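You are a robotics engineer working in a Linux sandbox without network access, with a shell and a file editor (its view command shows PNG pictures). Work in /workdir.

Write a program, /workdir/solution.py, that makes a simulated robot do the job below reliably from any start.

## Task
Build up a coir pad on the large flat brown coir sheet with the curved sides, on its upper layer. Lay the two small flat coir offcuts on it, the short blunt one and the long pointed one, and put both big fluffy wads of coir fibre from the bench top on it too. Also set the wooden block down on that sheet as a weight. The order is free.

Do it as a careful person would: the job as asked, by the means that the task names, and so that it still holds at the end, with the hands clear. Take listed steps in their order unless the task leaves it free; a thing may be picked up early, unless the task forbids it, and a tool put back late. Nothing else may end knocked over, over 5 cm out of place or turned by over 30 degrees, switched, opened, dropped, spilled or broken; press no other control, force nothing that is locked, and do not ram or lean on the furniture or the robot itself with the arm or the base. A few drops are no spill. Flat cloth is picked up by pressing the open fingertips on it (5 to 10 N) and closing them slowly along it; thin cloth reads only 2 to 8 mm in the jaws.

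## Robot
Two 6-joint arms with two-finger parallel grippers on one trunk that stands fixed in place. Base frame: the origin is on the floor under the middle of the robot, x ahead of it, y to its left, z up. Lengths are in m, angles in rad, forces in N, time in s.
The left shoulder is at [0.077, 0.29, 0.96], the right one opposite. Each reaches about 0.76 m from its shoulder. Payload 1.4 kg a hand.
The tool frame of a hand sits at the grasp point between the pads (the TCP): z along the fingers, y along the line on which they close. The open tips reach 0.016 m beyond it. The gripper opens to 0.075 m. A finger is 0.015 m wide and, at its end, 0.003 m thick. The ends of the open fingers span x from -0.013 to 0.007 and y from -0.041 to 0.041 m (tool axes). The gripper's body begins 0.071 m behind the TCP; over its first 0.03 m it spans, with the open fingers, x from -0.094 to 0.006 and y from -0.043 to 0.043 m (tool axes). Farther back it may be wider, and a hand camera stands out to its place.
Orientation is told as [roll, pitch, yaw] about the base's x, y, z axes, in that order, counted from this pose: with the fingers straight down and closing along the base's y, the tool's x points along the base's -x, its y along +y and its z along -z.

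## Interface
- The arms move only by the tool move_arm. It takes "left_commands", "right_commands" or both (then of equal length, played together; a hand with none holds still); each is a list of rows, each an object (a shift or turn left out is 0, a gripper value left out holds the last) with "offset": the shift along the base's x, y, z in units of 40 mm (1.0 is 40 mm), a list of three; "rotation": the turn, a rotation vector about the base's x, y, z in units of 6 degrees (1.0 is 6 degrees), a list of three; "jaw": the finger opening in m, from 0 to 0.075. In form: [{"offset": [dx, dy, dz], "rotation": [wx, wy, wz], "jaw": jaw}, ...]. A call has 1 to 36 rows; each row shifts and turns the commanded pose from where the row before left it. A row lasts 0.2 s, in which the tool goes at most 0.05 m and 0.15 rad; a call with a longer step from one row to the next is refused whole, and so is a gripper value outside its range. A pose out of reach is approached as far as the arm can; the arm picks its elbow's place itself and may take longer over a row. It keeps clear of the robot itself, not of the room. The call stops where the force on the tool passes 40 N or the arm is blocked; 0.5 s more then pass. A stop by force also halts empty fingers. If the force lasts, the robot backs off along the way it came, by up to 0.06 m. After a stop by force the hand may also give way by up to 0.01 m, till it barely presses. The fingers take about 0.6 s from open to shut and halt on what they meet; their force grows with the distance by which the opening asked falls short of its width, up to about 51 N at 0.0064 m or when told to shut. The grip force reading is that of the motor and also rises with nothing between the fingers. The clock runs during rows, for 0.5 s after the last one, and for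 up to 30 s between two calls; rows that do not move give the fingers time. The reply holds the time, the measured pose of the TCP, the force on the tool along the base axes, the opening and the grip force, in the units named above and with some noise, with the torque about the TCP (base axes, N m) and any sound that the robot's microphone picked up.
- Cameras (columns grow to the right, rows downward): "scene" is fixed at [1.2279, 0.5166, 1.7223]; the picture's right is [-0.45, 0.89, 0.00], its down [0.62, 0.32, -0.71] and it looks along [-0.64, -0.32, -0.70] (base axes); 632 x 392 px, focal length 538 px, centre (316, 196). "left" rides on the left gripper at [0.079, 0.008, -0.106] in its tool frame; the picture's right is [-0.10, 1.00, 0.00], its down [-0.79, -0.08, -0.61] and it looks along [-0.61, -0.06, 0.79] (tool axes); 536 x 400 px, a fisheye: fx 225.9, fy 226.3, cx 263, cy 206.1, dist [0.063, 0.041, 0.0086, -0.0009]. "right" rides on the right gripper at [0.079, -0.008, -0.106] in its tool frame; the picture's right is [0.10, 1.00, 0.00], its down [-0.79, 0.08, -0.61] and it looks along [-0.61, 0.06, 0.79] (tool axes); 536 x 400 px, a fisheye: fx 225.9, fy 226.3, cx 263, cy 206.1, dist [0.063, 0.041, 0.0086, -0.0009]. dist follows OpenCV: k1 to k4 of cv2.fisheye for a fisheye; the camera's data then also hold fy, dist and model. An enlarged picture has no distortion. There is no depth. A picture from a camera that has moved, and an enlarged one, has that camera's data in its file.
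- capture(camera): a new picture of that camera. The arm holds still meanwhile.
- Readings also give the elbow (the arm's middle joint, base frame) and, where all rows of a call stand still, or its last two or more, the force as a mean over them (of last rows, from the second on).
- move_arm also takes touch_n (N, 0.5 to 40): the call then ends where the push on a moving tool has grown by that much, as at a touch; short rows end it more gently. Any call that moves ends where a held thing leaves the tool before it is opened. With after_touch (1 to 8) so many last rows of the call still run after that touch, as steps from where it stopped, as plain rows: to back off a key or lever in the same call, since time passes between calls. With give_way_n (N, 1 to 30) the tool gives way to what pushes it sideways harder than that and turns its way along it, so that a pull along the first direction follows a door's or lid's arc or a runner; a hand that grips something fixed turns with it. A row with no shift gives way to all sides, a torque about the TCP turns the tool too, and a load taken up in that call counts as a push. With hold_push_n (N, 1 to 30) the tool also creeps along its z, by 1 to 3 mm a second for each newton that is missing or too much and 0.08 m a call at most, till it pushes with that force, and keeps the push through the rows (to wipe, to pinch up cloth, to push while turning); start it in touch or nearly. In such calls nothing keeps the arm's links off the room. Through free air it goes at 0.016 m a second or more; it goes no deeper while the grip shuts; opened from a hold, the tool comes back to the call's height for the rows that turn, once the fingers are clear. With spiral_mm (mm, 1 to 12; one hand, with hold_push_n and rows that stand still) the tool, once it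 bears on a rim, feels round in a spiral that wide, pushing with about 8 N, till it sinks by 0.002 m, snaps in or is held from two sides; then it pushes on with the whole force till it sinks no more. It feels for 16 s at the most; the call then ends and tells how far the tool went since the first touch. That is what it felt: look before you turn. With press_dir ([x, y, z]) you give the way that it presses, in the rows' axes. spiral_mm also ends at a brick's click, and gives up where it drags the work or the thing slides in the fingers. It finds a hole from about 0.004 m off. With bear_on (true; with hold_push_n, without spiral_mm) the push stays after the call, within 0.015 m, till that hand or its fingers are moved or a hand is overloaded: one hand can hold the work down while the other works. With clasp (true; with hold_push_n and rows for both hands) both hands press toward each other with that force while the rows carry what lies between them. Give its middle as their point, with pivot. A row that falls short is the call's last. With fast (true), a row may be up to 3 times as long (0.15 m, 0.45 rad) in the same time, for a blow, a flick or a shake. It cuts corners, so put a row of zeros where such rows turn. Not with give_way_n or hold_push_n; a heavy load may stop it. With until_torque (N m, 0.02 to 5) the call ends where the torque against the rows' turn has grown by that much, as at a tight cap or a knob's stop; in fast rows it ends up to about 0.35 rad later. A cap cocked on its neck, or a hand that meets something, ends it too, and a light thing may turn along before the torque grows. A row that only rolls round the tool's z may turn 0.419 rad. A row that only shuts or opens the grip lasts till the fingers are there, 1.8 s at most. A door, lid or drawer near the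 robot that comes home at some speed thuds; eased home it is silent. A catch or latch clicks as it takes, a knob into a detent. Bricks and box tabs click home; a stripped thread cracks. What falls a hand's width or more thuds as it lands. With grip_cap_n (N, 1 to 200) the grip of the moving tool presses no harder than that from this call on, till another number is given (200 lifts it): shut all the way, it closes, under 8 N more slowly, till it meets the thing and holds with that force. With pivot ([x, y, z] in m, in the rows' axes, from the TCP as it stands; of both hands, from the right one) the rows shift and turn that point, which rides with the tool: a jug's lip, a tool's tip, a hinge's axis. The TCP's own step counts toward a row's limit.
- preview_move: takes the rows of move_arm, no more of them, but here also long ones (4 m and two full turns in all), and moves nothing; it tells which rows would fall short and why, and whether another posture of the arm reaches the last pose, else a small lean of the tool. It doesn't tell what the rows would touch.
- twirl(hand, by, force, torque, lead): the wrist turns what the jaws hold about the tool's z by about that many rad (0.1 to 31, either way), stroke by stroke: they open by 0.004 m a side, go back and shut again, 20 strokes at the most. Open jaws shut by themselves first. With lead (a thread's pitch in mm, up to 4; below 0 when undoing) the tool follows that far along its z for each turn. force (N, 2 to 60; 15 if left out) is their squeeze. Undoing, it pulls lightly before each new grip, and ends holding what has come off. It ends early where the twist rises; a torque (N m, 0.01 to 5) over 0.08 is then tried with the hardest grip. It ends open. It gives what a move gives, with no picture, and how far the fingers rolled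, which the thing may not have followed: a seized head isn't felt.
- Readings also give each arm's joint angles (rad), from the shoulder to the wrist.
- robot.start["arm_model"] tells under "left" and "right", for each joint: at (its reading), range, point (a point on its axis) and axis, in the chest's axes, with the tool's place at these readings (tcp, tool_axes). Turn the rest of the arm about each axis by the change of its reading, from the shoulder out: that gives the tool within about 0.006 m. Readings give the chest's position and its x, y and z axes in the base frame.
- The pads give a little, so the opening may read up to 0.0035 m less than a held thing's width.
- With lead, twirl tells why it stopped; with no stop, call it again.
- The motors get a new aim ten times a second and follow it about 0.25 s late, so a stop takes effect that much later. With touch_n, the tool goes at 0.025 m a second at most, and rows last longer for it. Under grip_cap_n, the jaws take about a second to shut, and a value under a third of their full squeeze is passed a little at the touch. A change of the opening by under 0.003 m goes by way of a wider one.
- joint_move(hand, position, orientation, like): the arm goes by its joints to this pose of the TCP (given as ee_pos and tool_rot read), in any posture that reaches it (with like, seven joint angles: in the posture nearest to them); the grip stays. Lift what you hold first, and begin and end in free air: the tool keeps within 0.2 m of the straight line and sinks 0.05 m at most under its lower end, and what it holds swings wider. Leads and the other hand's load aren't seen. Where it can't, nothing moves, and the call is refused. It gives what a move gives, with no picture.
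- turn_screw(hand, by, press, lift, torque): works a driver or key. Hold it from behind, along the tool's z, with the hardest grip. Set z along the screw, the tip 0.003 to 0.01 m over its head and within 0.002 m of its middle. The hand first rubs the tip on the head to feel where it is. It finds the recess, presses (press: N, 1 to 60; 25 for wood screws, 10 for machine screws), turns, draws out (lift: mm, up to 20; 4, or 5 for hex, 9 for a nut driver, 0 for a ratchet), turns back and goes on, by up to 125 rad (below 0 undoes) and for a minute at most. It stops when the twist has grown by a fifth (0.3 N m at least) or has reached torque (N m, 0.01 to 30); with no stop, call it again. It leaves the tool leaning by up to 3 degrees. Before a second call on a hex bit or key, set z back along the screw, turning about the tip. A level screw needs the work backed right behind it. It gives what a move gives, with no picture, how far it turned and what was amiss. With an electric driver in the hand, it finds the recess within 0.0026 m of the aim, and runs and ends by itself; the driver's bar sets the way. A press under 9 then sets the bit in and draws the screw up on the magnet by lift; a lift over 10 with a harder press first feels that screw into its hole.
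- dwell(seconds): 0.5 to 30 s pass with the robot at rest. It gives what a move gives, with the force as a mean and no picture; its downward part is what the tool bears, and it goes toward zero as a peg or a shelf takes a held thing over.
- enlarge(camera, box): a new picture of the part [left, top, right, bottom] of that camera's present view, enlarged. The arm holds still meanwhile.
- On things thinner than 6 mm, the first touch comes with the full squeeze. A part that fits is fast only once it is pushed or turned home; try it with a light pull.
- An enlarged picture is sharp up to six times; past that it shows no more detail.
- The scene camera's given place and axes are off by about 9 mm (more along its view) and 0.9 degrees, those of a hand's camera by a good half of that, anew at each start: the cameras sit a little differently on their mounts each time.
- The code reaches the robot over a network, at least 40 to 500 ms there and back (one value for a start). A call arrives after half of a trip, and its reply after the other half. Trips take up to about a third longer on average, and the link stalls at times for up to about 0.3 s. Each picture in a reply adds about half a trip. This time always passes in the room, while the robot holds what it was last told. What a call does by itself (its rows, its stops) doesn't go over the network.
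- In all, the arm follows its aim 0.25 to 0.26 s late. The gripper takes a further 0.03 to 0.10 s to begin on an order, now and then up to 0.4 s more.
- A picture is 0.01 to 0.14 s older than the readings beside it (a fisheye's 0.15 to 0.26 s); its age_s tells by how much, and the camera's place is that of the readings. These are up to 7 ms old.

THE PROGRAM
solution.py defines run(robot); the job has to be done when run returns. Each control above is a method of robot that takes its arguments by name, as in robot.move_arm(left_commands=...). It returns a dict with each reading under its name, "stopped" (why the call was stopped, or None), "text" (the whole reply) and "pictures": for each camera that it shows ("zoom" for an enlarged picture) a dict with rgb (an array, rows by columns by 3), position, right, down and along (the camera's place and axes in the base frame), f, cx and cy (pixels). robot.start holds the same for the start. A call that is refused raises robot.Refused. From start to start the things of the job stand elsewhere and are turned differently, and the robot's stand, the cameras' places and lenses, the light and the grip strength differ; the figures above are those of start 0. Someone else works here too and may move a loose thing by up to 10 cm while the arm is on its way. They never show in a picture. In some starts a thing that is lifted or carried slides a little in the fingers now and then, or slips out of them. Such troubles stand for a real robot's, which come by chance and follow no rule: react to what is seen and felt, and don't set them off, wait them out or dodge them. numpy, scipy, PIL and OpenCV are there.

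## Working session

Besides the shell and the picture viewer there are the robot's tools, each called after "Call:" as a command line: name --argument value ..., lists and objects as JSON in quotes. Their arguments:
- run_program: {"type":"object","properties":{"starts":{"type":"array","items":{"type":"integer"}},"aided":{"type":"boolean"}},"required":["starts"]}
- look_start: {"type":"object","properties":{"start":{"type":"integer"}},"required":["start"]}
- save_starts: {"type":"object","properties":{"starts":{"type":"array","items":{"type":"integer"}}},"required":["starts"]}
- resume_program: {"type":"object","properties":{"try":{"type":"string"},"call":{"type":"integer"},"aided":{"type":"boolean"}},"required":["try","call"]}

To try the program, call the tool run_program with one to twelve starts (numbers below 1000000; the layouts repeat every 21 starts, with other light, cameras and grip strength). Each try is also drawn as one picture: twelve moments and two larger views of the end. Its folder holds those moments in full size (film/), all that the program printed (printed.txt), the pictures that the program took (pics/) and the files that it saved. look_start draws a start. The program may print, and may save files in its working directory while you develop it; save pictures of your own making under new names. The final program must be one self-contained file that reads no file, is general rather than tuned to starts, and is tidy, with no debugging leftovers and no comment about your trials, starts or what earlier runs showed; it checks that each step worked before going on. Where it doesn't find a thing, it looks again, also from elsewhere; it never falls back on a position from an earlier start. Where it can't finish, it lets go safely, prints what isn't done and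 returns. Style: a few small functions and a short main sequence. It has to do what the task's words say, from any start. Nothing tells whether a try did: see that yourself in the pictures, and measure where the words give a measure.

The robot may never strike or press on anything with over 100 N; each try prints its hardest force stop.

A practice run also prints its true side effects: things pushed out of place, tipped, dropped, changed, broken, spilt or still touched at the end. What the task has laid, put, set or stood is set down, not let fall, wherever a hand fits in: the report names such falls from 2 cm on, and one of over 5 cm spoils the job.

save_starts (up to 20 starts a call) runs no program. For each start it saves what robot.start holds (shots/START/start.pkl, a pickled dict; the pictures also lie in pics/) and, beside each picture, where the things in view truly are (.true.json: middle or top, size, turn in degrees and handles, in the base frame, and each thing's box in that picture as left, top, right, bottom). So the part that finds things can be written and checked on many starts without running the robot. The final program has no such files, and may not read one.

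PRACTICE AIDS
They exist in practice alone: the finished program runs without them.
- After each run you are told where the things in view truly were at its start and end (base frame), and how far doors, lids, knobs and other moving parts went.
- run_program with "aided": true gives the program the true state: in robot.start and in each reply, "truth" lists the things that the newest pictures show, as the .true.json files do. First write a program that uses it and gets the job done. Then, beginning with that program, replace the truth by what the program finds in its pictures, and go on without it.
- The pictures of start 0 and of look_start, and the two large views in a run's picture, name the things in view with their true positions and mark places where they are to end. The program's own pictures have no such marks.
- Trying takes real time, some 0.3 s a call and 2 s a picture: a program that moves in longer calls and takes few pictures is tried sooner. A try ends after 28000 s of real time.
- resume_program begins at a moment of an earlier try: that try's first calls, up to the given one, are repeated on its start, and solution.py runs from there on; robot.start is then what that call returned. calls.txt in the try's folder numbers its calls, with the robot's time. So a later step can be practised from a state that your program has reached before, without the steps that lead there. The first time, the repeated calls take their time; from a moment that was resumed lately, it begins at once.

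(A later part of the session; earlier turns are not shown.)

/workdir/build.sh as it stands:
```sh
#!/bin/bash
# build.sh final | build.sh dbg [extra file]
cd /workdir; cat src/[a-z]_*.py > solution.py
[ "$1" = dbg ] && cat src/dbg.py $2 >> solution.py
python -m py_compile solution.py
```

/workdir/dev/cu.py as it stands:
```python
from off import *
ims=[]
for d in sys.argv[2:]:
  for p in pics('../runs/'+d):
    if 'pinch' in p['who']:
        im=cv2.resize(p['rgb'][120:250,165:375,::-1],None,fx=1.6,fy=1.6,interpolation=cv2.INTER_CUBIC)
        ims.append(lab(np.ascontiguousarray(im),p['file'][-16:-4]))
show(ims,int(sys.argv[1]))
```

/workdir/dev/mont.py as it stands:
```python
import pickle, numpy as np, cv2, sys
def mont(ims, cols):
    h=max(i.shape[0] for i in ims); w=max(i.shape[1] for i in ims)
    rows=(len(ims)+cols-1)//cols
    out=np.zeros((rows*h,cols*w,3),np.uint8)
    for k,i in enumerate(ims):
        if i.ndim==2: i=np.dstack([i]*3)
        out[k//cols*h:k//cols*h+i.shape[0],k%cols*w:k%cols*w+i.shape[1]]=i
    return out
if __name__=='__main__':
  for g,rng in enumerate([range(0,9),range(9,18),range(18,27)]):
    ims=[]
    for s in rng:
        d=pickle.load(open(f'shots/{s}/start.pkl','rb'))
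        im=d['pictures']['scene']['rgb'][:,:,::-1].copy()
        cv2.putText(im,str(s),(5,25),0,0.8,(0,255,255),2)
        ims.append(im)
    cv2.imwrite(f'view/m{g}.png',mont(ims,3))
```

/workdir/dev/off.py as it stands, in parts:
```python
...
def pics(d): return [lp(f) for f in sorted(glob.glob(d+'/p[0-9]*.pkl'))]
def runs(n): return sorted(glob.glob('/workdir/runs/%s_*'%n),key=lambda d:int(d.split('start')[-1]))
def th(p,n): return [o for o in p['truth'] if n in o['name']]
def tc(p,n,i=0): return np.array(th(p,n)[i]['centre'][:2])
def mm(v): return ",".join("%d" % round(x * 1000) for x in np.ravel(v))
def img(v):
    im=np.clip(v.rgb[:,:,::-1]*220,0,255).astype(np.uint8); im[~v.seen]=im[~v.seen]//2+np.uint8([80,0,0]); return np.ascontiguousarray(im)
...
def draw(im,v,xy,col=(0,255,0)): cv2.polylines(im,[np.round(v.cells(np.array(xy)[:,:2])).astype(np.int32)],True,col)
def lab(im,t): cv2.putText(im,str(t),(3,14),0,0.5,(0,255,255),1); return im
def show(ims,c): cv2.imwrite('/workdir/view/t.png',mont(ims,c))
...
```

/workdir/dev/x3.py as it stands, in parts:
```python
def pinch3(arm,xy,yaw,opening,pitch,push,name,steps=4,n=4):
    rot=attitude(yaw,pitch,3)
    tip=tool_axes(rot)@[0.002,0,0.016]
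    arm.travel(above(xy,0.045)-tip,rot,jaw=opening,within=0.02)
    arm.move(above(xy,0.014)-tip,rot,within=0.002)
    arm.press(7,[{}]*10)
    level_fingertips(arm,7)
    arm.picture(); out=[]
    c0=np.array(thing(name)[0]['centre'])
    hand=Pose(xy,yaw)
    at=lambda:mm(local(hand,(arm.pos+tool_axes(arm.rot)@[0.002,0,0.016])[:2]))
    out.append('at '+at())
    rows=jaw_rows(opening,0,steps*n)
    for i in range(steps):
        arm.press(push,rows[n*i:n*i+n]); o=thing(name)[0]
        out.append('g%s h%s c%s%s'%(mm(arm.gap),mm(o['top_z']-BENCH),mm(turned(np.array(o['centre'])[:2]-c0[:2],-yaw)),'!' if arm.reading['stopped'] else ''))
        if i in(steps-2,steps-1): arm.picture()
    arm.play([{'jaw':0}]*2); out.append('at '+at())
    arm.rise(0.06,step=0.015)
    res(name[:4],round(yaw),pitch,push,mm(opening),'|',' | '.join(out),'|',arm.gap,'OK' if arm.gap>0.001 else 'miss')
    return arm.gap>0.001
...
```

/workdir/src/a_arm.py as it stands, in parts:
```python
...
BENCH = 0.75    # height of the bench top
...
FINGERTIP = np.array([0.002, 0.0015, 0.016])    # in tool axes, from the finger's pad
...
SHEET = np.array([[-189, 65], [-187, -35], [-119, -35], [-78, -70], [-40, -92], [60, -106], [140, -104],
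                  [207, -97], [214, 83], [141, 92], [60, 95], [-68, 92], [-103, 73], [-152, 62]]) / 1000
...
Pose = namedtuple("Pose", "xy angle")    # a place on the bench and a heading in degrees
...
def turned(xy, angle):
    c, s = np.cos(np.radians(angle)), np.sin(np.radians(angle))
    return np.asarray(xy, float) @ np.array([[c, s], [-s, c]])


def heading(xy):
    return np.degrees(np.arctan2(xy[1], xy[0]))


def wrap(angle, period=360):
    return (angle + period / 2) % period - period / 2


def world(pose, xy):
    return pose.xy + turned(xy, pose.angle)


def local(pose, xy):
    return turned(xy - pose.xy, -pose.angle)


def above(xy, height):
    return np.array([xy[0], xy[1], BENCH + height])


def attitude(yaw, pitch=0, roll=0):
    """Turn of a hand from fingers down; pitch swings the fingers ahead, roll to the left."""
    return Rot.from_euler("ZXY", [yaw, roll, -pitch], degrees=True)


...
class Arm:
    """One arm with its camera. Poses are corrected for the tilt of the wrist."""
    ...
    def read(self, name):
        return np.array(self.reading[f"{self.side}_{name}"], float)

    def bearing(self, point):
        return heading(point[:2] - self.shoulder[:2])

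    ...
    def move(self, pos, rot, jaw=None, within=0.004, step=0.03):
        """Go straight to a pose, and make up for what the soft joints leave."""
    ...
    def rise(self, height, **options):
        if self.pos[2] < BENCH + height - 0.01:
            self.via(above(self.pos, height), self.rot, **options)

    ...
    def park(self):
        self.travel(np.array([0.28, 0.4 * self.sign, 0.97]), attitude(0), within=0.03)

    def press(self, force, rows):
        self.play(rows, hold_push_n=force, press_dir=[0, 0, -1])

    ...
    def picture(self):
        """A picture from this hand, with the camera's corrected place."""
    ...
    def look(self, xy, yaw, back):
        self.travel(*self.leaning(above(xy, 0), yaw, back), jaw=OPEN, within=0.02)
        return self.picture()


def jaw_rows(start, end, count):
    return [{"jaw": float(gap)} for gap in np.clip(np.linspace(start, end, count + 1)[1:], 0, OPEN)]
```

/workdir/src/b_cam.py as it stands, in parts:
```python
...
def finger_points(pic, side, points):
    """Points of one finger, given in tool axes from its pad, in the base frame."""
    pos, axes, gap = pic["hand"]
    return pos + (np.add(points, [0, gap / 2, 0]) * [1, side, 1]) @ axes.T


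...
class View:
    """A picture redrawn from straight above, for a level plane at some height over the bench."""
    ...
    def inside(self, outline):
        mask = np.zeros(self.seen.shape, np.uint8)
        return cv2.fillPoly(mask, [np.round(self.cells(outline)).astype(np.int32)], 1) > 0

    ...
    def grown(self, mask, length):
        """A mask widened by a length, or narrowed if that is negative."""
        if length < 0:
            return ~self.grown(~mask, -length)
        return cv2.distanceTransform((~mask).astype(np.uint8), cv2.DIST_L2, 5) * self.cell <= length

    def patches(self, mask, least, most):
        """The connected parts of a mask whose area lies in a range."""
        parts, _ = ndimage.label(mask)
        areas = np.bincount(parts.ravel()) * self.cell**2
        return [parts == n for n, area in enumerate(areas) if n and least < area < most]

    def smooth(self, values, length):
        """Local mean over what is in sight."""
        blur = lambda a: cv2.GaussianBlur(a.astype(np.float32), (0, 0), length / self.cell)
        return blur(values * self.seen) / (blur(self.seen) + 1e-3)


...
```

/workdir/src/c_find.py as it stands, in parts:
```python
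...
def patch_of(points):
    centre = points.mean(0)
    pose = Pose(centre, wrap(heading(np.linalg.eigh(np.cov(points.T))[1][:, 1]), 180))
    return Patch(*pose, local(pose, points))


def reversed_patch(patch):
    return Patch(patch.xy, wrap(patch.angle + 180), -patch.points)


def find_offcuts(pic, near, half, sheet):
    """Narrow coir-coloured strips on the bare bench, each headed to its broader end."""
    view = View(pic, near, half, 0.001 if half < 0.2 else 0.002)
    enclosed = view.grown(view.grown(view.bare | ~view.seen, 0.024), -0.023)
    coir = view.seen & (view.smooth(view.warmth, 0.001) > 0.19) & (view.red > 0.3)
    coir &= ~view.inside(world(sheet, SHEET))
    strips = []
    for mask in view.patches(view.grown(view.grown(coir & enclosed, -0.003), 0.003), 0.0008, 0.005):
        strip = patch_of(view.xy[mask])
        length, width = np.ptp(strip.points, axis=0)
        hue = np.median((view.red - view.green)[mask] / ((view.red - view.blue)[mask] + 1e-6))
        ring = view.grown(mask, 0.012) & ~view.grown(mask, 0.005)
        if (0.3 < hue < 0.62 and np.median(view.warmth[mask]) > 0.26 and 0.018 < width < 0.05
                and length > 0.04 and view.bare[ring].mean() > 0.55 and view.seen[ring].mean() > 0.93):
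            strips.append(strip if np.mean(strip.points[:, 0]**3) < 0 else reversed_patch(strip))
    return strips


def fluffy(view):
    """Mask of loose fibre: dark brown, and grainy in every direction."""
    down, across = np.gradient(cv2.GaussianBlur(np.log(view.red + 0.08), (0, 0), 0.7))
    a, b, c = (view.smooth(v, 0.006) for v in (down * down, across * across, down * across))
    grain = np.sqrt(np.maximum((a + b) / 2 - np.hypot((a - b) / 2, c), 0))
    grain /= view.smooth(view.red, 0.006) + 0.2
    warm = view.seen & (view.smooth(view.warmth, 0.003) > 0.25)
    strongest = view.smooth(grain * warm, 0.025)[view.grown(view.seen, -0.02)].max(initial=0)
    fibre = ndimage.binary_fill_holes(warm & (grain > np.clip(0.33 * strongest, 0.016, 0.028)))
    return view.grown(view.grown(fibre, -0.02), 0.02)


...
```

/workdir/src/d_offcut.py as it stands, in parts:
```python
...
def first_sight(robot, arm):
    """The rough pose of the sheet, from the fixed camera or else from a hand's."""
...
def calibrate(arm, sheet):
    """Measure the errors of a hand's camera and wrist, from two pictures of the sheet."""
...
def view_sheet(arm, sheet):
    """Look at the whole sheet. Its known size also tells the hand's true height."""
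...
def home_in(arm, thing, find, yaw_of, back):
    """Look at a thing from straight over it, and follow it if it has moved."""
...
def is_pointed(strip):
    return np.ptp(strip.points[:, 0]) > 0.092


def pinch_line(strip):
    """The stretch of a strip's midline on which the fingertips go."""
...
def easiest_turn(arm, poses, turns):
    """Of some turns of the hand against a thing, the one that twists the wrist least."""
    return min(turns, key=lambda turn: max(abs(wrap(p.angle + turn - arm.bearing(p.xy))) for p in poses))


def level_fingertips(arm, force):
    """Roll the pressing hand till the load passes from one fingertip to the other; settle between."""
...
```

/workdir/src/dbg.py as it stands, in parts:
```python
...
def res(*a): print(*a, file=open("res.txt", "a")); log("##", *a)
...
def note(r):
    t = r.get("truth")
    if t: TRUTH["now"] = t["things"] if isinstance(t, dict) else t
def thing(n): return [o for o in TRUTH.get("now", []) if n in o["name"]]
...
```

```bash
cd /workdir; cat runs/021_*/res.txt
```

```text
poin 13 25 7 50 | at 0,0 | g38 h1 c0,0 | g26 h1 c0,2! | g16 h1 c8,-2! | g6 h5 c22,-16 | at 15,-4 | 0.0023 OK
   end -23,-53,10 0.778 1.0 ply 0,0,0
narr 15 0 3 50 | at 1,-1 | g38 h1 c0,0 | g25 h1 c0,0 | g16 h10 c2,-1! | g3 h19 c4,0 | at 4,-1 | 0.0029 OK
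   end -93,-1,11 0.776 0.87 ply 0,0,0
```

```bash
cd /workdir/dev; python cu.py 3 021_start9 021_start2; grep -E "pinch|level" ../runs/021_start2/log.txt | cut -d' ' -f2- | sed 's/press<//; s/level_fingertips/lev/' | cut -c1-130;  grep -E "pinch3 4" ../runs/021_start9/log.txt | cut -d' ' -f2- | cut -c1-220; cp ../view/t.png ../view/t1.png; cat > t.py <<'E'
from off import *
ims=[]
for p in pics('../runs/021_start1'):
    if 'home_in' in p['who']:
        c=p['hand'][0][:2]
        v=View(p,c,0.14,0.001); im=img(v)
        f=find_offcuts(p,c,0.16,Pose(tc(p,'ply'),0))
        for s in f:
            l=pinch_line(s); draw(im,v,world(l,[[-0.032,0],[0.032,0]]))
            print(p['file'][-22:],mm(np.ptp(s.points,axis=0)),mm(s.xy))
        ims.append(lab(im,p['file'][-16:]))
show(ims[:12],3)
E
python t.py
```

```text
_play2<move<pinch3 2 t 28.8 298,-181,787 [ 12.8   2.7 -25.2] F [0.0, -0.2, 3.0] M [0.0, 0.06, 0.03] g 0.05 0.2  REACH
_play2<move<pinch3 1 t 29.8 298,-181,787 [ 12.8   2.6 -25.2] F [-0.4, -0.7, 1.9] M [0.01, 0.01, 0.01] g 0.05 0.1  REACH
_play2<move<pinch3 1 t 30.7 298,-181,787 [ 12.8   2.6 -25.2] F [0.4, 0.3, 2.2] M [0.01, 0.05, 0.05] g 0.05 0.1  REACH
_play2<move<pinch3 1 t 31.6 298,-181,787 [ 12.8   2.6 -25.2] F [-0.9, -0.6, 1.2] M [0.01, 0.05, 0.01] g 0.05 0.1  REACH
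_play2<pinch3 10 t 32.6 298,-181,787 [ 12.8   2.6 -25.2] F [-0.7, 0.2, 2.2] M [-0.01, 0.05, 0.05] g 0.05 0.0  REACH
_play2<lev 2 t 33.5 298,-181,787 [ 12.8   2.6 -25.2] F [0.6, 0.0, 1.9] M [-0.03, 0.04, 0.01] g 0.05 0.0  REACH
_play2<lev 2 t 34.5 298,-181,787 [ 12.8   2.6 -25.2] F [0.7, -0.1, 1.4] M [-0.02, 0.05, 0.04] g 0.05 0.1  REACH
_play2<lev 2 t 35.4 298,-181,787 [ 12.8   2.6 -25.2] F [0.5, -0.2, 2.1] M [0.02, 0.02, 0.02] g 0.05 0.1  REACH
_play2<lev 2 t 36.3 298,-181,786 [ 12.8   2.6 -25.2] F [-0.5, 0.2, 1.8] M [0.01, 0.04, 0.07] g 0.05 0.1  REACH
_play2<lev 2 t 37.3 298,-181,786 [ 12.8   2.6 -25.2] F [-0.5, -0.2, 2.5] M [0.02, 0.03, 0.04] g 0.05 0.0  REACH
_play2<lev 2 t 38.2 298,-181,786 [ 12.8   2.6 -25.2] F [-0.5, -0.6, 2.4] M [-0.01, 0.07, 0.0] g 0.05 0.1  REACH
_play2<lev 2 t 39.1 298,-182,786 [ 12.8   2.6 -25.2] F [-0.5, -0.5, 2.1] M [0.0, 0.06, 0.05] g 0.05 0.1  REACH
_play2<lev 2 t 40.0 298,-182,786 [ 12.8   2.6 -25.2] F [0.0, 0.0, 2.4] M [-0.02, 0.03, 0.02] g 0.05 0.1  REACH
_play2<lev 2 t 41.0 298,-182,786 [ 12.8   2.6 -25.2] F [0.7, -0.6, 1.2] M [-0.03, 0.05, 0.05] g 0.05 0.1  REACH
_play2<lev 2 t 41.9 298,-182,786 [ 12.7   2.6 -25.1] F [-0.1, -1.1, 2.1] M [-0.01, 0.05, 0.03] g 0.05 0.0  REACH
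_play2<lev 2 t 42.8 298,-182,786 [ 12.7   2.6 -25.1] F [-1.1, 0.1, 2.5] M [0.03, 0.07, 0.05] g 0.05 0.1  REACH
_play2<lev 2 t 43.8 298,-182,786 [ 12.7   2.6 -25.1] F [0.1, 0.1, 1.4] M [-0.01, 0.04, 0.03] g 0.05 0.0  REACH
_play2<press<pinch3 4 t 45.7 349,-280,763 [ 13.4   0.7 -24.9] F [-4.1, -0.3, 12.7] M [-0.01, 0.09, 0.03] g 0.038 2.8  
_play2<press<pinch3 4 t 47.6 349,-279,764 [ 13.5   1.  -25.1] F [-0.2, 2.4, -0.7] M [-0.16, -0.03, -0.06] g 0.0264 6.3 stopped in row 4 (right hand): the held thing left the tool; the commanded pose is now the 
_play2<press<pinch3 4 t 49.7 351,-280,764 [ 13.3   0.8 -25.5] F [3.4, 1.5, -0.6] M [-0.02, 0.06, -0.07] g 0.0159 0.6 stopped in row 4 (right hand): the held thing left the tool; the commanded pose is now the 
_play2<press<pinch3 4 t 53.5 363,-280,763 [ 13.5   0.1 -28.1] F [-2.2, -1.4, 8.9] M [-0.03, 0.02, 0.03] g 0.0058 37.6  
_play2<press<pinch3 4 t 92.0 435,-349,765 [14.9  0.  -0.2] F [2.2, 0.9, 7.2] M [-0.05, 0.03, -0.02] g 0.038 3.8  
_play2<press<pinch3 4 t 94.2 436,-349,765 [15.  -0.2 -0.3] F [-1.9, 0.9, 7.2] M [0.07, 0.02, 0.01] g 0.0249 0.8  
_play2<press<pinch3 4 t 96.2 436,-348,767 [15.2  0.1 -0.4] F [4.3, -0.3, 0.5] M [-0.05, 0.1, -0.04] g 0.0159 2.2 stopped in row 4 (right hand): the held thing left the tool; the commanded pose is now the 
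_play2<press<pinch3 4 t 100.5 438,-348,765 [15.  -0.  -0.7] F [1.1, 1.0, 6.7] M [0.06, 0.03, 0.03] g 0.0029 49.9  
ns/021_start1/p008.pkl 161,33 328,-231
ns/021_start1/p010.pkl 158,34 329,-232
```

View /workdir/view/t1.png

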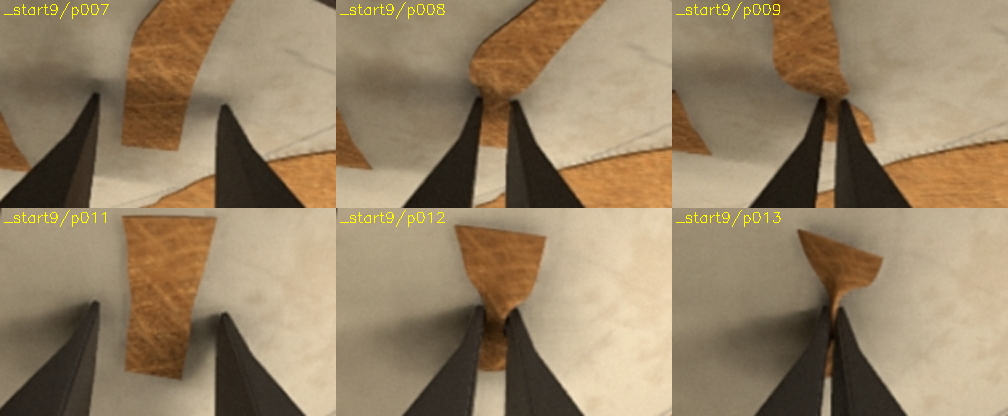

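View /workdir/view/t.png

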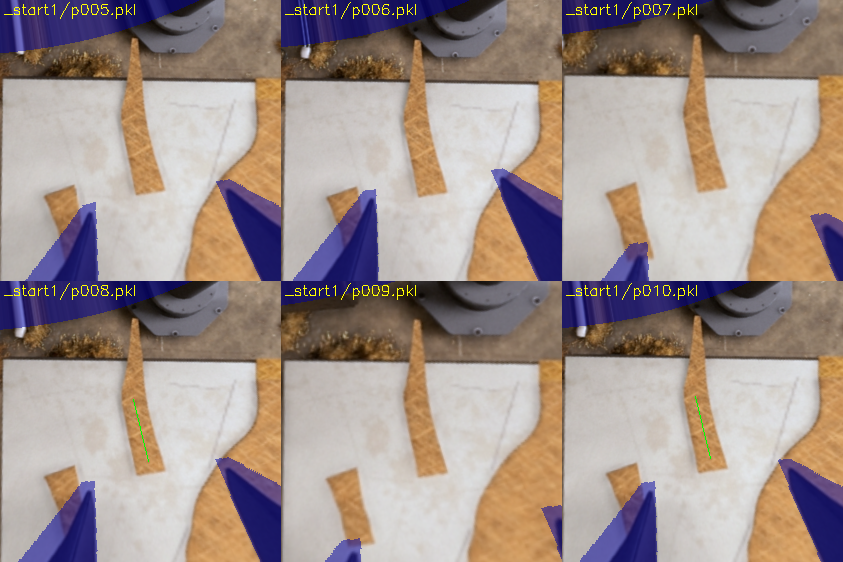

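```bash
cd /workdir; python - <<'E'
s=open('src/c_find.py').read()
a=s.index('def find_offcuts'); b=s.index('def fluffy')
s=s[:a]+'''def find_offcuts(pic, near, half, sheet):
    """Narrow coir-coloured strips on the bare bench, each headed to its broader end."""
    view = View(pic, near, half, 0.001 if half < 0.2 else 0.002)
    bench = np.zeros_like(view.seen)
    for mask in view.patches(view.grown(view.grown(view.bare, -0.002), 0.002), 0.001, np.inf):
        bench |= mask & (np.percentile(view.blue[mask], 75) > 0.7)
    enclosed = view.grown(view.grown(bench, 0.03), -0.029) & ~view.inside(world(sheet, SHEET))
    coir = view.seen & enclosed & (view.smooth(view.warmth, 0.001) > 0.21) & (view.red > 0.3)
    strips = []
    for mask in view.patches(view.grown(view.grown(coir, -0.003), 0.003), 0.0008, 0.005):
        strip = patch_of(view.xy[mask])
        length, width = np.ptp(strip.points, axis=0)
        hue = np.median((view.red - view.green)[mask] / ((view.red - view.blue)[mask] + 1e-6))
        ring = view.grown(mask, 0.012) & ~view.grown(mask, 0.005)
        if (0.3 < hue < 0.62 and np.median(view.warmth[mask]) > 0.26 and 0.018 < width < 0.05
                and length > 0.04 and bench[ring].mean() > 0.55 and view.seen[ring].mean() > 0.93):
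            strips.append(strip if np.mean(strip.points[:, 0]**3) < 0 else reversed_patch(strip))
    return strips


'''+s[b:]
open('src/c_find.py','w').write(s)
E
cd dev; cat > evo.py <<'E'
from off import *
bad=[];n=0
for d in runs('c18')+runs('019')+runs('020')+runs('021')+sum([runs(a) for a in sys.argv[1:]],[]):
  for i,p in enumerate(pics(d)):
    if p['side']!='right' or not('home_in' in p['who'] or i==3): continue
    P=Pose(tc(p,'ply'),0)
    c,h=(P.xy+[0,-0.2],0.3) if i==3 else (p['hand'][0][:2],0.16)
    f=find_offcuts(p,c,h,P); n+=1
    T=[o for o in th(p,'offcut') if o['top_z']<0.753]
    miss=[o['name'][:4] for o in T if (i==3 or np.linalg.norm(o['centre'][:2]-c)<0.04) and not any(np.linalg.norm(s.xy-o['centre'][:2])<0.03 for s in f)]
    false=[mm(s.xy) for s in f if not any(np.linalg.norm(s.xy-o['centre'][:2])<0.03 for o in th(p,'offcut'))]
    L=[mm(np.ptp(s.points,axis=0)) for s in f]
    if miss or false:
        print(p['file'][-22:],miss,false,L); v=View(p,c,h,h/150); bad.append(lab(img(v),p['file'][-20:]))
print(n)
if bad: show(bad[:12],4)
E
python evo.py
```

```text
ns/c18_start7/p004.pkl [] ['236,-51'] ['70,41', '126,31', '75,30']
s/c18_start19/p004.pkl ['poin'] ['398,-230'] ['114,27', '73,28']
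s/019_start19/p005.pkl ['poin'] ['397,-228'] ['114,30', '76,31']
s/020_start19/p005.pkl ['poin'] ['397,-227'] ['114,30', '76,31']
60
```

```bash
cd /workdir; cat > dev/x4.py <<'E'
def trial(arm,line,yaw,opening,off,push,name):
    rot=attitude(yaw,0,3)
    xy=line.xy+turned([off,0],yaw)
    arm.move(above(xy,0.06),rot,jaw=opening,within=0.02)
    arm.move(above(xy,0.03),rot,within=0.002)
    arm.press(7,[{}]*10)
    level_fingertips(arm,7)
    arm.press(push,[{}]*5)
    arm.picture(); n=_N[0]; out=[]; g=opening
    while g>0.03:
        arm.press(push,jaw_rows(g,g-0.006,2)); g-=0.006; o=thing(name)[0]
        out.append('%s:%s'%(mm(arm.gap),mm(o['top_z']-BENCH))+('!' if arm.reading['stopped'] else ''))
        if o['top_z']>BENCH+0.008: break
    arm.picture()
    arm.press(push,jaw_rows(g,opening,8))
    arm.rise(0.05,step=0.015); o=thing(name)[0]
    res(n,name[:4],round(yaw),'op',mm(opening),'off',mm(off),'push',push,'|',' '.join(out),'| after',mm(o['top_z']-BENCH))
def run(robot):
    note(robot.start)
    L,arm=Arm(robot,'left'),Arm(robot,'right')
    L.park()
    sheet=first_sight(robot,arm); calibrate(arm,sheet); sheet,_=view_sheet(arm,sheet)
    strips=find_offcuts(arm.look(sheet.xy+[-0.07,-0.19],90,0.22),sheet.xy+[0,-0.2],0.3,sheet)
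    rng=np.random.default_rng(int(robot.start['left_ee_pos'][0]*1e4))
    for n,strip in enumerate(sorted(strips,key=is_pointed,reverse=True)):
        name='pointed' if is_pointed(strip) else 'narrow'
        for t in range(7):
            turn=easiest_turn(arm,[pinch_line(strip)],(90,-90))
            strip=home_in(arm,strip,lambda pic,xy:find_offcuts(pic,xy,0.16,sheet),lambda s:wrap(s.angle+turn),0.1)
            line=pinch_line(strip); turn=easiest_turn(arm,[line],(90,-90))
            if name=='pointed': line=Pose(world(line,[-0.004,0]),line.angle)
            line=Pose(line.xy-turned([0.003,0],arm.bearing(line.xy)),line.angle)
            try: trial(arm,line,wrap(line.angle+turn),0.075 if name=='pointed' else rng.choice([0.06,0.068]),rng.choice([-0.006,-0.003,0,0.003]),int(rng.choice([4,7,14])),name)
            except Failed as e: res(e); arm.rise(0.06)
E
./build.sh dbg dev/x4.py
```

```text
(no output)
```

Call:
run_program --starts '[2,9,1]' --aided true

```text
start 2: the program ran to its end; ended at 449 s after 343 calls; force stops 0; side effects: none; picture: runs/022_start2/film.png
truly, at the start (base frame, m): narrow coir offcut middle [0.38, -0.25, 0.751], its own corners [[0.338, -0.245, 0.751], [0.35, -0.277, 0.751], [0.418, -0.253, 0.751], [0.414, -0.226, 0.751]], 100% lying open; pale coir ply middle [0.415, -0.029, 0.752], its own corners [[0.246, 0.035, 0.752], [0.249, -0.064, 0.752], [0.582, -0.126, 0.752], [0.587, 0.057, 0.752]], 100% lying open; pointed coir offcut middle [0.267, -0.182, 0.751], its own corners [[0.189, -0.184, 0.751], [0.189, -0.19, 0.751], [0.347, -0.183, 0.751], [0.342, -0.154, 0.751]], 100% lying open; coir wad middle [0.383, 0.163, 0.77]; coir wad middle [0.551, 0.182, 0.763]; wooden pressing block middle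 [0.453, 0.349, 0.77], turned 103.0 degrees; long coir sheet middle [0.425, -0.029, 0.751], its own corners [[0.226, 0.036, 0.751], [0.228, -0.064, 0.751], [0.622, -0.126, 0.751], [0.629, 0.054, 0.751]], 100% lying open
truly, at the end (base frame, m): narrow coir offcut middle [0.385, -0.23, 0.752], its own corners [[0.343, -0.227, 0.751], [0.356, -0.258, 0.751], [0.423, -0.232, 0.751], [0.418, -0.205, 0.751]], 100% lying open; pale coir ply middle [0.415, -0.029, 0.752], its own corners [[0.246, 0.035, 0.752], [0.249, -0.064, 0.752], [0.582, -0.126, 0.752], [0.587, 0.057, 0.752]], 100% lying open; pointed coir offcut middle [0.284, -0.2, 0.752], its own corners [[0.207, -0.202, 0.751], [0.206, -0.207, 0.751], [0.364, -0.2, 0.751], [0.358, -0.171, 0.751]], 100% lying open; coir wad middle [0.383, 0.163, 0.77]; coir wad middle [0.551, 0.182, 0.763]; wooden pressing block middle [0.453, 0.349, 0.77], turned 103.0 degrees; long coir sheet middle [0.425, -0.029, 0.751], its own corners [[0.226, 0.036, 0.751], [0.228, -0.064, 0.751], [0.622, -0.126, 0.751], [0.629, 0.054, 0.751]], 100% lying open; stapler arm middle [0.345, 0.598, 0.788], turned to -0.0 degrees (shut 0.0, open 5.0); black stapler middle [0.345, 0.6, 0.77], turned -82.0 degrees; plywood glue board middle [0.52, 0.585, 0.754], turned -90.0 degrees; wooden stirring stick middle [0.51, 0.685, 0.753], turned 2.0 degrees; sponge middle [0.809, -0.145, 0.766]
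truly, parts that move: stapler arm turns from 0 (shut) to 5 (open) degrees: -0 at the start, -0 to -0 on the way, -0 at the end

start 9: the program ran to its end; ended at 541 s after 397 calls; force stops 0; side effects: none; picture: runs/022_start9/film.png
truly, at the start (base frame, m): narrow coir offcut middle [0.43, -0.35, 0.751], its own corners [[0.388, -0.346, 0.751], [0.4, -0.377, 0.751], [0.468, -0.353, 0.751], [0.464, -0.326, 0.751]], 100% lying open; pale coir ply middle [0.465, -0.129, 0.752], its own corners [[0.296, -0.065, 0.752], [0.299, -0.164, 0.752], [0.632, -0.226, 0.752], [0.637, -0.043, 0.752]], 100% lying open; pointed coir offcut middle [0.317, -0.282, 0.751], its own corners [[0.239, -0.284, 0.751], [0.239, -0.29, 0.751], [0.397, -0.283, 0.751], [0.392, -0.254, 0.751]], 100% lying open; coir wad middle [0.433, 0.063, 0.77]; coir wad middle [0.601, 0.082, 0.763]; wooden pressing block middle [0.737, 0.218, 0.77], turned -137.0 degrees; long coir sheet middle [0.475, -0.129, 0.751], its own corners [[0.276, -0.064, 0.751], [0.278, -0.164, 0.751], [0.672, -0.226, 0.751], [0.679, -0.046, 0.751]], 100% lying open
truly, at the end (base frame, m): narrow coir offcut middle [0.425, -0.322, 0.753], its own corners [[0.385, -0.332, 0.751], [0.407, -0.357, 0.751], [0.462, -0.311, 0.751], [0.448, -0.288, 0.751]], 100% lying open; pale coir ply middle [0.465, -0.129, 0.752], its own corners [[0.296, -0.065, 0.752], [0.299, -0.164, 0.752], [0.632, -0.226, 0.752], [0.637, -0.043, 0.752]], 100% lying open; pointed coir offcut middle [0.317, -0.257, 0.751], its own corners [[0.246, -0.289, 0.751], [0.247, -0.294, 0.751], [0.391, -0.229, 0.751], [0.376, -0.204, 0.751]], 100% lying open; coir wad middle [0.433, 0.063, 0.77]; coir wad middle [0.601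, 0.082, 0.763]; wooden pressing block middle [0.737, 0.218, 0.77], turned -137.0 degrees; long coir sheet middle [0.475, -0.129, 0.751], its own corners [[0.276, -0.064, 0.751], [0.278, -0.164, 0.751], [0.672, -0.226, 0.751], [0.679, -0.046, 0.751]], 100% lying open; stapler arm middle [0.395, 0.498, 0.788], turned to -0.0 degrees (shut 0.0, open 5.0); black stapler middle [0.395, 0.5, 0.77], turned -82.0 degrees; plywood glue board middle [0.57, 0.485, 0.754], turned -90.0 degrees; wooden stirring stick middle [0.56, 0.585, 0.753], turned 2.0 degrees; kitchen scale middle [0.48, 0.71, 0.759], turned 90.0 degrees
truly, parts that move: stapler arm turns from 0 (shut) to 5 (open) degrees: -0 at the start, -0 to -0 on the way, -0 at the end

start 1: the program ran to its end; ended at 449 s after 392 calls; force stops 0; side effects: none; picture: runs/022_start1/film.png
truly, at the start (base frame, m): narrow coir offcut middle [0.43, -0.3, 0.751], its own corners [[0.388, -0.296, 0.751], [0.4, -0.327, 0.751], [0.468, -0.303, 0.751], [0.464, -0.276, 0.751]], 100% lying open; pale coir ply middle [0.465, -0.079, 0.752], its own corners [[0.296, -0.015, 0.752], [0.299, -0.114, 0.752], [0.632, -0.176, 0.752], [0.637, 0.007, 0.752]], 100% lying open; pointed coir offcut middle [0.317, -0.232, 0.751], its own corners [[0.239, -0.234, 0.751], [0.239, -0.24, 0.751], [0.397, -0.233, 0.751], [0.392, -0.204, 0.751]], 100% lying open; coir wad middle [0.433, 0.113, 0.77]; coir wad middle [0.601, 0.132, 0.763]; wooden pressing block middle [0.53, 0.337, 0.77], turned 116.0 degrees; long coir sheet middle [0.475, -0.079, 0.751], its own corners [[0.276, -0.014, 0.751], [0.278, -0.114, 0.751], [0.672, -0.176, 0.751], [0.679, 0.004, 0.751]], 100% lying open
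truly, at the end (base frame, m): narrow coir offcut middle [0.419, -0.321, 0.752], its own corners [[0.395, -0.355, 0.751], [0.428, -0.36, 0.751], [0.44, -0.289, 0.751], [0.414, -0.279, 0.751]], 100% lying open; pale coir ply middle [0.465, -0.079, 0.752], its own corners [[0.296, -0.015, 0.752], [0.299, -0.114, 0.752], [0.632, -0.176, 0.752], [0.637, 0.007, 0.752]], 100% lying open; pointed coir offcut middle [0.334, -0.266, 0.752], its own corners [[0.269, -0.223, 0.751], [0.266, -0.227, 0.751], [0.399, -0.312, 0.751], [0.411, -0.285, 0.751]], 100% lying open; coir wad middle [0.433, 0.113, 0.77]; coir wad middle [0.601, 0.132, 0.763]; wooden pressing block middle [0.53, 0.337, 0.77], turned 116.0 degrees; long coir sheet middle [0.475, -0.079, 0.751], its own corners [[0.276, -0.014, 0.751], [0.278, -0.114, 0.751], [0.672, -0.176, 0.751], [0.679, 0.004, 0.751]], 100% lying open; stapler arm middle [0.395, 0.548, 0.788], turned to -0.0 degrees (shut 0.0, open 5.0); black stapler middle [0.395, 0.55, 0.77], turned -82.0 degrees; plywood glue board middle [0.57, 0.535, 0.754], turned -90.0 degrees; sponge middle [0.806, -0.195, 0.766]; wooden stirring stick middle [0.56, 0.635, 0.753], turned 2.0 degrees
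truly, parts that move: stapler arm turns from 0 (shut) to 5 (open) degrees: -0 at the start, -0 to -0 on the way, -0 at the end
```

```bash
cd /workdir; tail -n 20 runs/022_*/res.txt
```

```text
==> runs/022_start1/res.txt <==
6 poin 103 op 75 off 0 push 7 | 68:2 61:2 56:8 50:2 44:2 38:2 32:2 26:7 | after 2
9 poin 84 op 75 off -3 push 7 | 70:2 62:2 56:5 49:2 44:2 39:3 32:5 26:6 | after 2
12 poin 72 op 75 off -3 push 7 | 67:2 61:2 56:5 54:13 | after 3
15 poin 70 op 75 off 3 push 14 | 67:7 63:4 56:8 52:6 45:10 | after 3
18 poin 70 op 75 off -3 push 14 | 69:7 62:5 57:11 | after 3
21 poin 69 op 75 off 3 push 14 | 68:6 61:6 56:9 | after 3
24 poin 69 op 75 off 0 push 7 | 68:13 | after 3
28 narr -26 op 68 off 3 push 14 | 62:2 56:2 56:1! 42:1 37:1 31:1 25:1 | after 1
31 narr -13 op 68 off -3 push 4 | 64:1 55:1 50:6 42:13 | after 4
34 narr -13 op 68 off 0 push 14 | 61:9 | after 4
37 narr -13 op 68 off 3 push 14 | 62:10 | after 4
40 narr -13 op 68 off 0 push 14 | 62:10 | after 4
43 narr -13 op 68 off -3 push 4 | 61:9 | after 4
46 narr -13 op 68 off -3 push 7 | 62:9 | after 4

==> runs/022_start2/res.txt <==
6 poin 103 op 75 off -6 push 4 | 68:2 62:2 56:7 50:15 | after 5
9 poin 102 op 75 off 0 push 4 | 67:14 | after 5
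12 poin 102 op 75 off 0 push 14 | 68:12 | after 5
15 poin 103 op 75 off 3 push 4 | 69:6 62:12 | after 5
18 poin 102 op 75 off 3 push 4 | 68:11 | after 5
21 poin 102 op 75 off 0 push 14 | 71:10 | after 5
24 poin 102 op 75 off 3 push 7 | 66:14 | after 5
27 narr -75 op 68 off -6 push 7 | 62:1 55:1 49:2 44:4 37:13 | after 4
30 narr -76 op 60 off 3 push 14 | 55:8 47:10 | after 4
33 narr -75 op 68 off -6 push 14 | 65:6 59:15! | after 4
36 narr -76 op 68 off -6 push 14 | 62:9 | after 4
39 narr -77 op 60 off 0 push 4 | 54:7 47:10 | after 4
42 narr -74 op 60 off -3 push 14 | 57:6 47:11 | after 4
45 narr -73 op 68 off -3 push 14 | 62:10 | after 4

==> runs/022_start9/res.txt <==
6 poin -77 op 75 off -3 push 14 | 72:2 65:2 55:8 49:14 | after 3
9 poin -77 op 75 off -3 push 14 | 69:10 | after 3
12 poin -77 op 75 off 3 push 4 | 66:7 62:5 57:5 49:11 | after 3
15 poin -67 op 75 off 0 push 7 | 69:12 | after 3
18 poin -67 op 75 off 3 push 4 | 69:3 63:3 57:4 51:3 48:3 36:2 33:2 25:4 | after 3
21 poin -55 op 75 off -6 push 7 | 69:6 61:13 | after 3
24 poin -55 op 75 off 3 push 7 | 67:12 | after 3
27 narr -74 op 68 off 3 push 14 | 62:1 53:1 50:1 42:1 38:2 30:2 27:1 | after 1
30 narr -73 op 60 off -3 push 14 | 57:1! 48:1 40:1 39:1 30:1 27:1 | after 1
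33 narr -76 op 60 off 3 push 7 | 54:1 46:2 42:1 36:1 28:2 24:1 | after 1
36 narr -69 op 68 off -3 push 4 | 60:2 56:1 50:1 46:2 35:14 | after 7
39 narr -68 op 60 off 0 push 4 | 54:6 48:6 42:3 39:3 30:2 24:2 | after 6
42 narr -56 op 60 off -3 push 14 | 54:8 48:12 | after 6
45 narr -54 op 60 off -6 push 7 | 52:12 | after 6
```

```bash
cd /workdir/dev; cat > tipoff.py <<'E'
from off import *
def between(p):
    tips=np.array([finger_points(p,s,FINGERTIP) for s in(-1,1)]); mid=tips.mean(0)
    q={k:v for k,v in p.items() if k!='hand'}
    v=View(q,mid,0.06,0.0005,mid[2]-BENCH)
    hand=Pose(mid[:2],heading(tips[1]-tips[0])-90)
    x,y=np.moveaxis(local(hand,v.xy),-1,0); g=p['hand'][2]/2
    w=v.smooth(v.warmth,0.001); zone=(abs(y)<g-0.002)&(abs(x)<0.035)
    lo,hi=np.percentile(w[zone],[15,85]); m=zone&(w>(lo+hi)/2)
    lab_,n=ndimage.label(m); m=lab_==np.bincount(lab_[m]).argmax()
    out=[]
    for c in(-g+0.006,0,g-0.006):
        b=m&(abs(y-c)<0.003); out.append((x[b].mean(),np.ptp(x[b])) if b.any() else (np.nan,np.nan))
    return np.array(out)*1000
if __name__=='__main__':
  for d in runs('022'):
    P=pics(d)
    for l in open(d+'/res.txt'):
        n=int(l.split()[0]); a,b=between(P[n-1]),between(P[n])
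        print(d[-7:],a[:,0].round(1),a[1,1].round(),'->',b[:,0].round(),b[1,1].round(),l.strip()[:90])
  for d in runs('020'):
    P=[p for p in pics(d) if 'pinch' in p['who']]; R=[l for l in open(d+'/res.txt') if '|' in l]
    for i,l in enumerate(R):
        a,b=between(P[3*i]),between(P[3*i+1]); f=l.split('|')
        print(d[-7:],a[:,0].round(1),a[1,1].round(),'->',b[:,0].round(),b[1,1].round(),f[0],f[1],f[3][:9],f[-1].strip())
E
python tipoff.py
```

```text
_start1 [1.7 2.2 4.1] 26.0 -> [ -6. -13.  -7.] 31.0 6 poin 103 op 75 off 0 push 7 | 68:2 61:2 56:8 50:2 44:2 38:2 32:2 26:7 | after 2
_start1 [6.  5.3 8. ] 26.0 -> [ -4. -12.  -0.] 28.0 9 poin 84 op 75 off -3 push 7 | 70:2 62:2 56:5 49:2 44:2 39:3 32:5 26:6 | after 2
_start1 [4.9 3.6 6.1] 26.0 -> [5. 7. 6.] 29.0 12 poin 72 op 75 off -3 push 7 | 67:2 61:2 56:5 54:13 | after 3
_start1 [-0.5 -0.9  1.7] 26.0 -> [ -5. -12.  -0.] 25.0 15 poin 70 op 75 off 3 push 14 | 67:7 63:4 56:8 52:6 45:10 | after 3
_start1 [5.3 4.9 6.8] 27.0 -> [5. 8. 7.] 28.0 18 poin 70 op 75 off -3 push 14 | 69:7 62:5 57:11 | after 3
_start1 [-1.8 -2.1 -0.5] 27.0 -> [-2. -2. -1.] 28.0 21 poin 69 op 75 off 3 push 14 | 68:6 61:6 56:9 | after 3
_start1 [0.9 1.  2.3] 27.0 -> [1. 7. 3.] 29.0 24 poin 69 op 75 off 0 push 7 | 68:13 | after 3
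_start1 [2.  2.1 2.5] 25.0 -> [ 1. -3. -5.] 31.0 28 narr -26 op 68 off 3 push 14 | 62:2 56:2 56:1! 42:1 37:1 31:1 25:1 | after 1
_start1 [7.3 6.8 6.8] 25.0 -> [ 8. 15.  9.] 29.0 31 narr -13 op 68 off -3 push 4 | 64:1 55:1 50:6 42:13 | after 4
_start1 [3.2 4.2 3.2] 25.0 -> [3. 8. 3.] 27.0 34 narr -13 op 68 off 0 push 14 | 61:9 | after 4
_start1 [1.1 1.8 1.1] 25.0 -> [1. 6. 1.] 27.0 37 narr -13 op 68 off 3 push 14 | 62:10 | after 4
_start1 [-0.1  1.  -0.1] 25.0 -> [0. 5. 0.] 27.0 40 narr -13 op 68 off 0 push 14 | 62:10 | after 4
_start1 [6.5 7.1 5.7] 25.0 -> [ 6. 10.  6.] 27.0 43 narr -13 op 68 off -3 push 4 | 61:9 | after 4
_start1 [5.1 6.2 5. ] 25.0 -> [ 5. 10.  5.] 27.0 46 narr -13 op 68 off -3 push 7 | 62:9 | after 4
_start2 [ 9.1  8.9 10.6] 26.0 -> [ 9. 17. 12.] 29.0 6 poin 103 op 75 off -6 push 4 | 68:2 62:2 56:7 50:15 | after 5
_start2 [1.2 2.6 3.2] 28.0 -> [1. 9. 4.] 29.0 9 poin 102 op 75 off 0 push 4 | 67:14 | after 5
_start2 [1.9 2.9 3.4] 27.0 -> [2. 8. 4.] 28.0 12 poin 102 op 75 off 0 push 14 | 68:12 | after 5
_start2 [-1.9 -0.9 -0.7] 27.0 -> [-3.  1. -1.] 28.0 15 poin 103 op 75 off 3 push 4 | 69:6 62:12 | after 5
_start2 [0.4 1.3 1. ] 27.0 -> [0. 3. 1.] 28.0 18 poin 102 op 75 off 3 push 4 | 68:11 | after 5
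_start2 [2.1 3.4 3.7] 27.0 -> [2. 9. 4.] 28.0 21 poin 102 op 75 off 0 push 14 | 71:10 | after 5
_start2 [-1.6 -0.3  0.1] 27.0 -> [-1.  5.  1.] 28.0 24 poin 102 op 75 off 3 push 7 | 66:14 | after 5
_start2 [6.5 6.2 6.2] 25.0 -> [ 7. 13. 10.] 30.0 27 narr -75 op 68 off -6 push 7 | 62:1 55:1 49:2 44:4 37:13 | after 4
_start2 [-3.1 -2.4 -3.3] 26.0 -> [-3. -2. -4.] 28.0 30 narr -76 op 60 off 3 push 14 | 55:8 47:10 | after 4
_start2 [6.5 7.3 6.6] 26.0 -> [6. 8. 7.] 27.0 33 narr -75 op 68 off -6 push 14 | 65:6 59:15! | after 4
_start2 [6.3 7.2 6.4] 26.0 -> [ 7. 11.  6.] 28.0 36 narr -76 op 68 off -6 push 14 | 62:9 | after 4
_start2 [-0.5  0.4 -0.5] 26.0 -> [-0.  0. -1.] 28.0 39 narr -77 op 60 off 0 push 4 | 54:7 47:10 | after 4
_start2 [4.8 5.8 5.5] 26.0 -> [4. 5. 5.] 27.0 42 narr -74 op 60 off -3 push 14 | 57:6 47:11 | after 4
_start2 [3.8 4.5 3.8] 26.0 -> [4. 9. 4.] 28.0 45 narr -73 op 68 off -3 push 14 | 62:10 | after 4
_start9 [4.3 6.1 5.4] 26.0 -> [ 7. 19.  7.] 32.0 6 poin -77 op 75 off -3 push 14 | 72:2 65:2 55:8 49:14 | after 3
_start9 [3.7 6.7 5.1] 26.0 -> [ 4. 12.  6.] 29.0 9 poin -77 op 75 off -3 push 14 | 69:10 | after 3
_start9 [-3.2 -0.3 -1.8] 26.0 -> [-5. -6. -6.] 27.0 12 poin -77 op 75 off 3 push 4 | 66:7 62:5 57:5 49:11 | after 3
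_start9 [2.7 5.  3.9] 26.0 -> [ 4. 11.  5.] 29.0 15 poin -67 op 75 off 0 push 7 | 69:12 | after 3
_start9 [-3.1 -1.6 -2.9] 26.0 -> [ -8. -12. -18.] 29.0 18 poin -67 op 75 off 3 push 4 | 69:3 63:3 57:4 51:3 48:3 36:2 33:2 25:4 | after 3
_start9 [7.2 9.5 8.5] 26.0 -> [ 7. 17.  8.] 31.0 21 poin -55 op 75 off -6 push 7 | 69:6 61:13 | after 3
_start9 [-1.   1.5  0. ] 26.0 -> [-1.  5. -0.] 28.0 24 poin -55 op 75 off 3 push 7 | 67:12 | after 3
_start9 [-0.8 -1.3 -1.3] 24.0 -> [-1. -2. -2.] 29.0 27 narr -74 op 68 off 3 push 14 | 62:1 53:1 50:1 42:1 38:2 30:2 27:1 | after 1
_start9 [5.9 5.8 5.9] 25.0 -> [7. 7. 8.] 29.0 30 narr -73 op 60 off -3 push 14 | 57:1! 48:1 40:1 39:1 30:1 27:1 | after 1
_start9 [-1.7 -1.9 -2.1] 24.0 -> [-3. -3. -4.] 28.0 33 narr -76 op 60 off 3 push 7 | 54:1 46:2 42:1 36:1 28:2 24:1 | after 1
_start9 [5.4 5.2 5.8] 25.0 -> [ 6. 10.  8.] 30.0 36 narr -69 op 68 off -3 push 4 | 60:2 56:1 50:1 46:2 35:14 | after 7
_start9 [2.7 3.4 2.4] 25.0 -> [-0. -3. -4.] 30.0 39 narr -68 op 60 off 0 push 4 | 54:6 48:6 42:3 39:3 30:2 24:2 | after 6
_start9 [4.2 5.1 4.1] 25.0 -> [ 4. 10.  4.] 28.0 42 narr -56 op 60 off -3 push 14 | 54:8 48:12 | after 6
_start9 [7.8 8.8 7.4] 26.0 -> [ 8. 12.  9.] 28.0 45 narr -54 op 60 off -6 push 7 | 52:12 | after 6
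_start0 [0.4 0.8 1.1] 28.0 -> [ 9. 15.  8.] 28.0 poin 104 25 0 64   at 3,-4   g31 h1 c 0.0014 OK
_start0 [1.8 2.5 3.1] 28.0 -> [11. 17.  9.] 29.0 narr -73 25 4 62   at -2,7   g31 h5 c 0.0021 OK
_start1 [-0.4 -1.3 -2. ] 27.0 -> [ 5. 13.  5.] 27.0 poin 103 25 0 64   at 1,-4   g30 h2 c 0.0 miss
_start2 [1.8 1.3 1.1] 27.0 -> [13. 13.  6.] 33.0 poin 103 25 0 64   at 2,-4   g32 h2 c 0.0015 OK
_start2 [1.7 1.2 0.8] 27.0 -> [ 5. 11.  6.] 24.0 narr -75 25 4 63   at -3,2   g30 h2 c 0.0 miss
_start2 [2.5 3.1 3.1] 25.0 -> [ 2. 12.  8.] 37.0 narr 100 0 0 62   at -2,-5   g31 h23  0.0029 OK
_start4 [-2.2 -2.5 -2.6] 28.0 -> [12. 28. 12.] 20.0 poin 103 25 4 64   at -2,-7   g31 h21  0.0031 OK
_start4 [-1.3 -0.7 -1.1] 25.0 -> [ -6. -10.  -7.] 28.0 narr 105 0 0 61   at -3,-6   g34 h1 c 0.0 miss
_start4 [1.2 0.8 0.8] 26.0 -> [13. 10.  4.] 34.0 narr 87 12 3 59   at -2,-2   g31 h3 c 0.0026 OK
_start9 [2.4 2.4 3.6] 26.0 -> [12. 17. 12.] 26.0 poin 104 12 3 75   at -3,-3   g38 h4 c 0.0 miss
start19 [1.2 1.  2. ] 26.0 -> [10. 20. 13.] 28.0 poin 105 12 3 75   at -4,-4   g36 h7 c 0.0024 OK
start19 [4.7 4.7 4.9] 24.0 -> [ 7. 16. 15.] 38.0 narr -72 0 4 62   at -5,3   g29 h21  0.0031 OK
```

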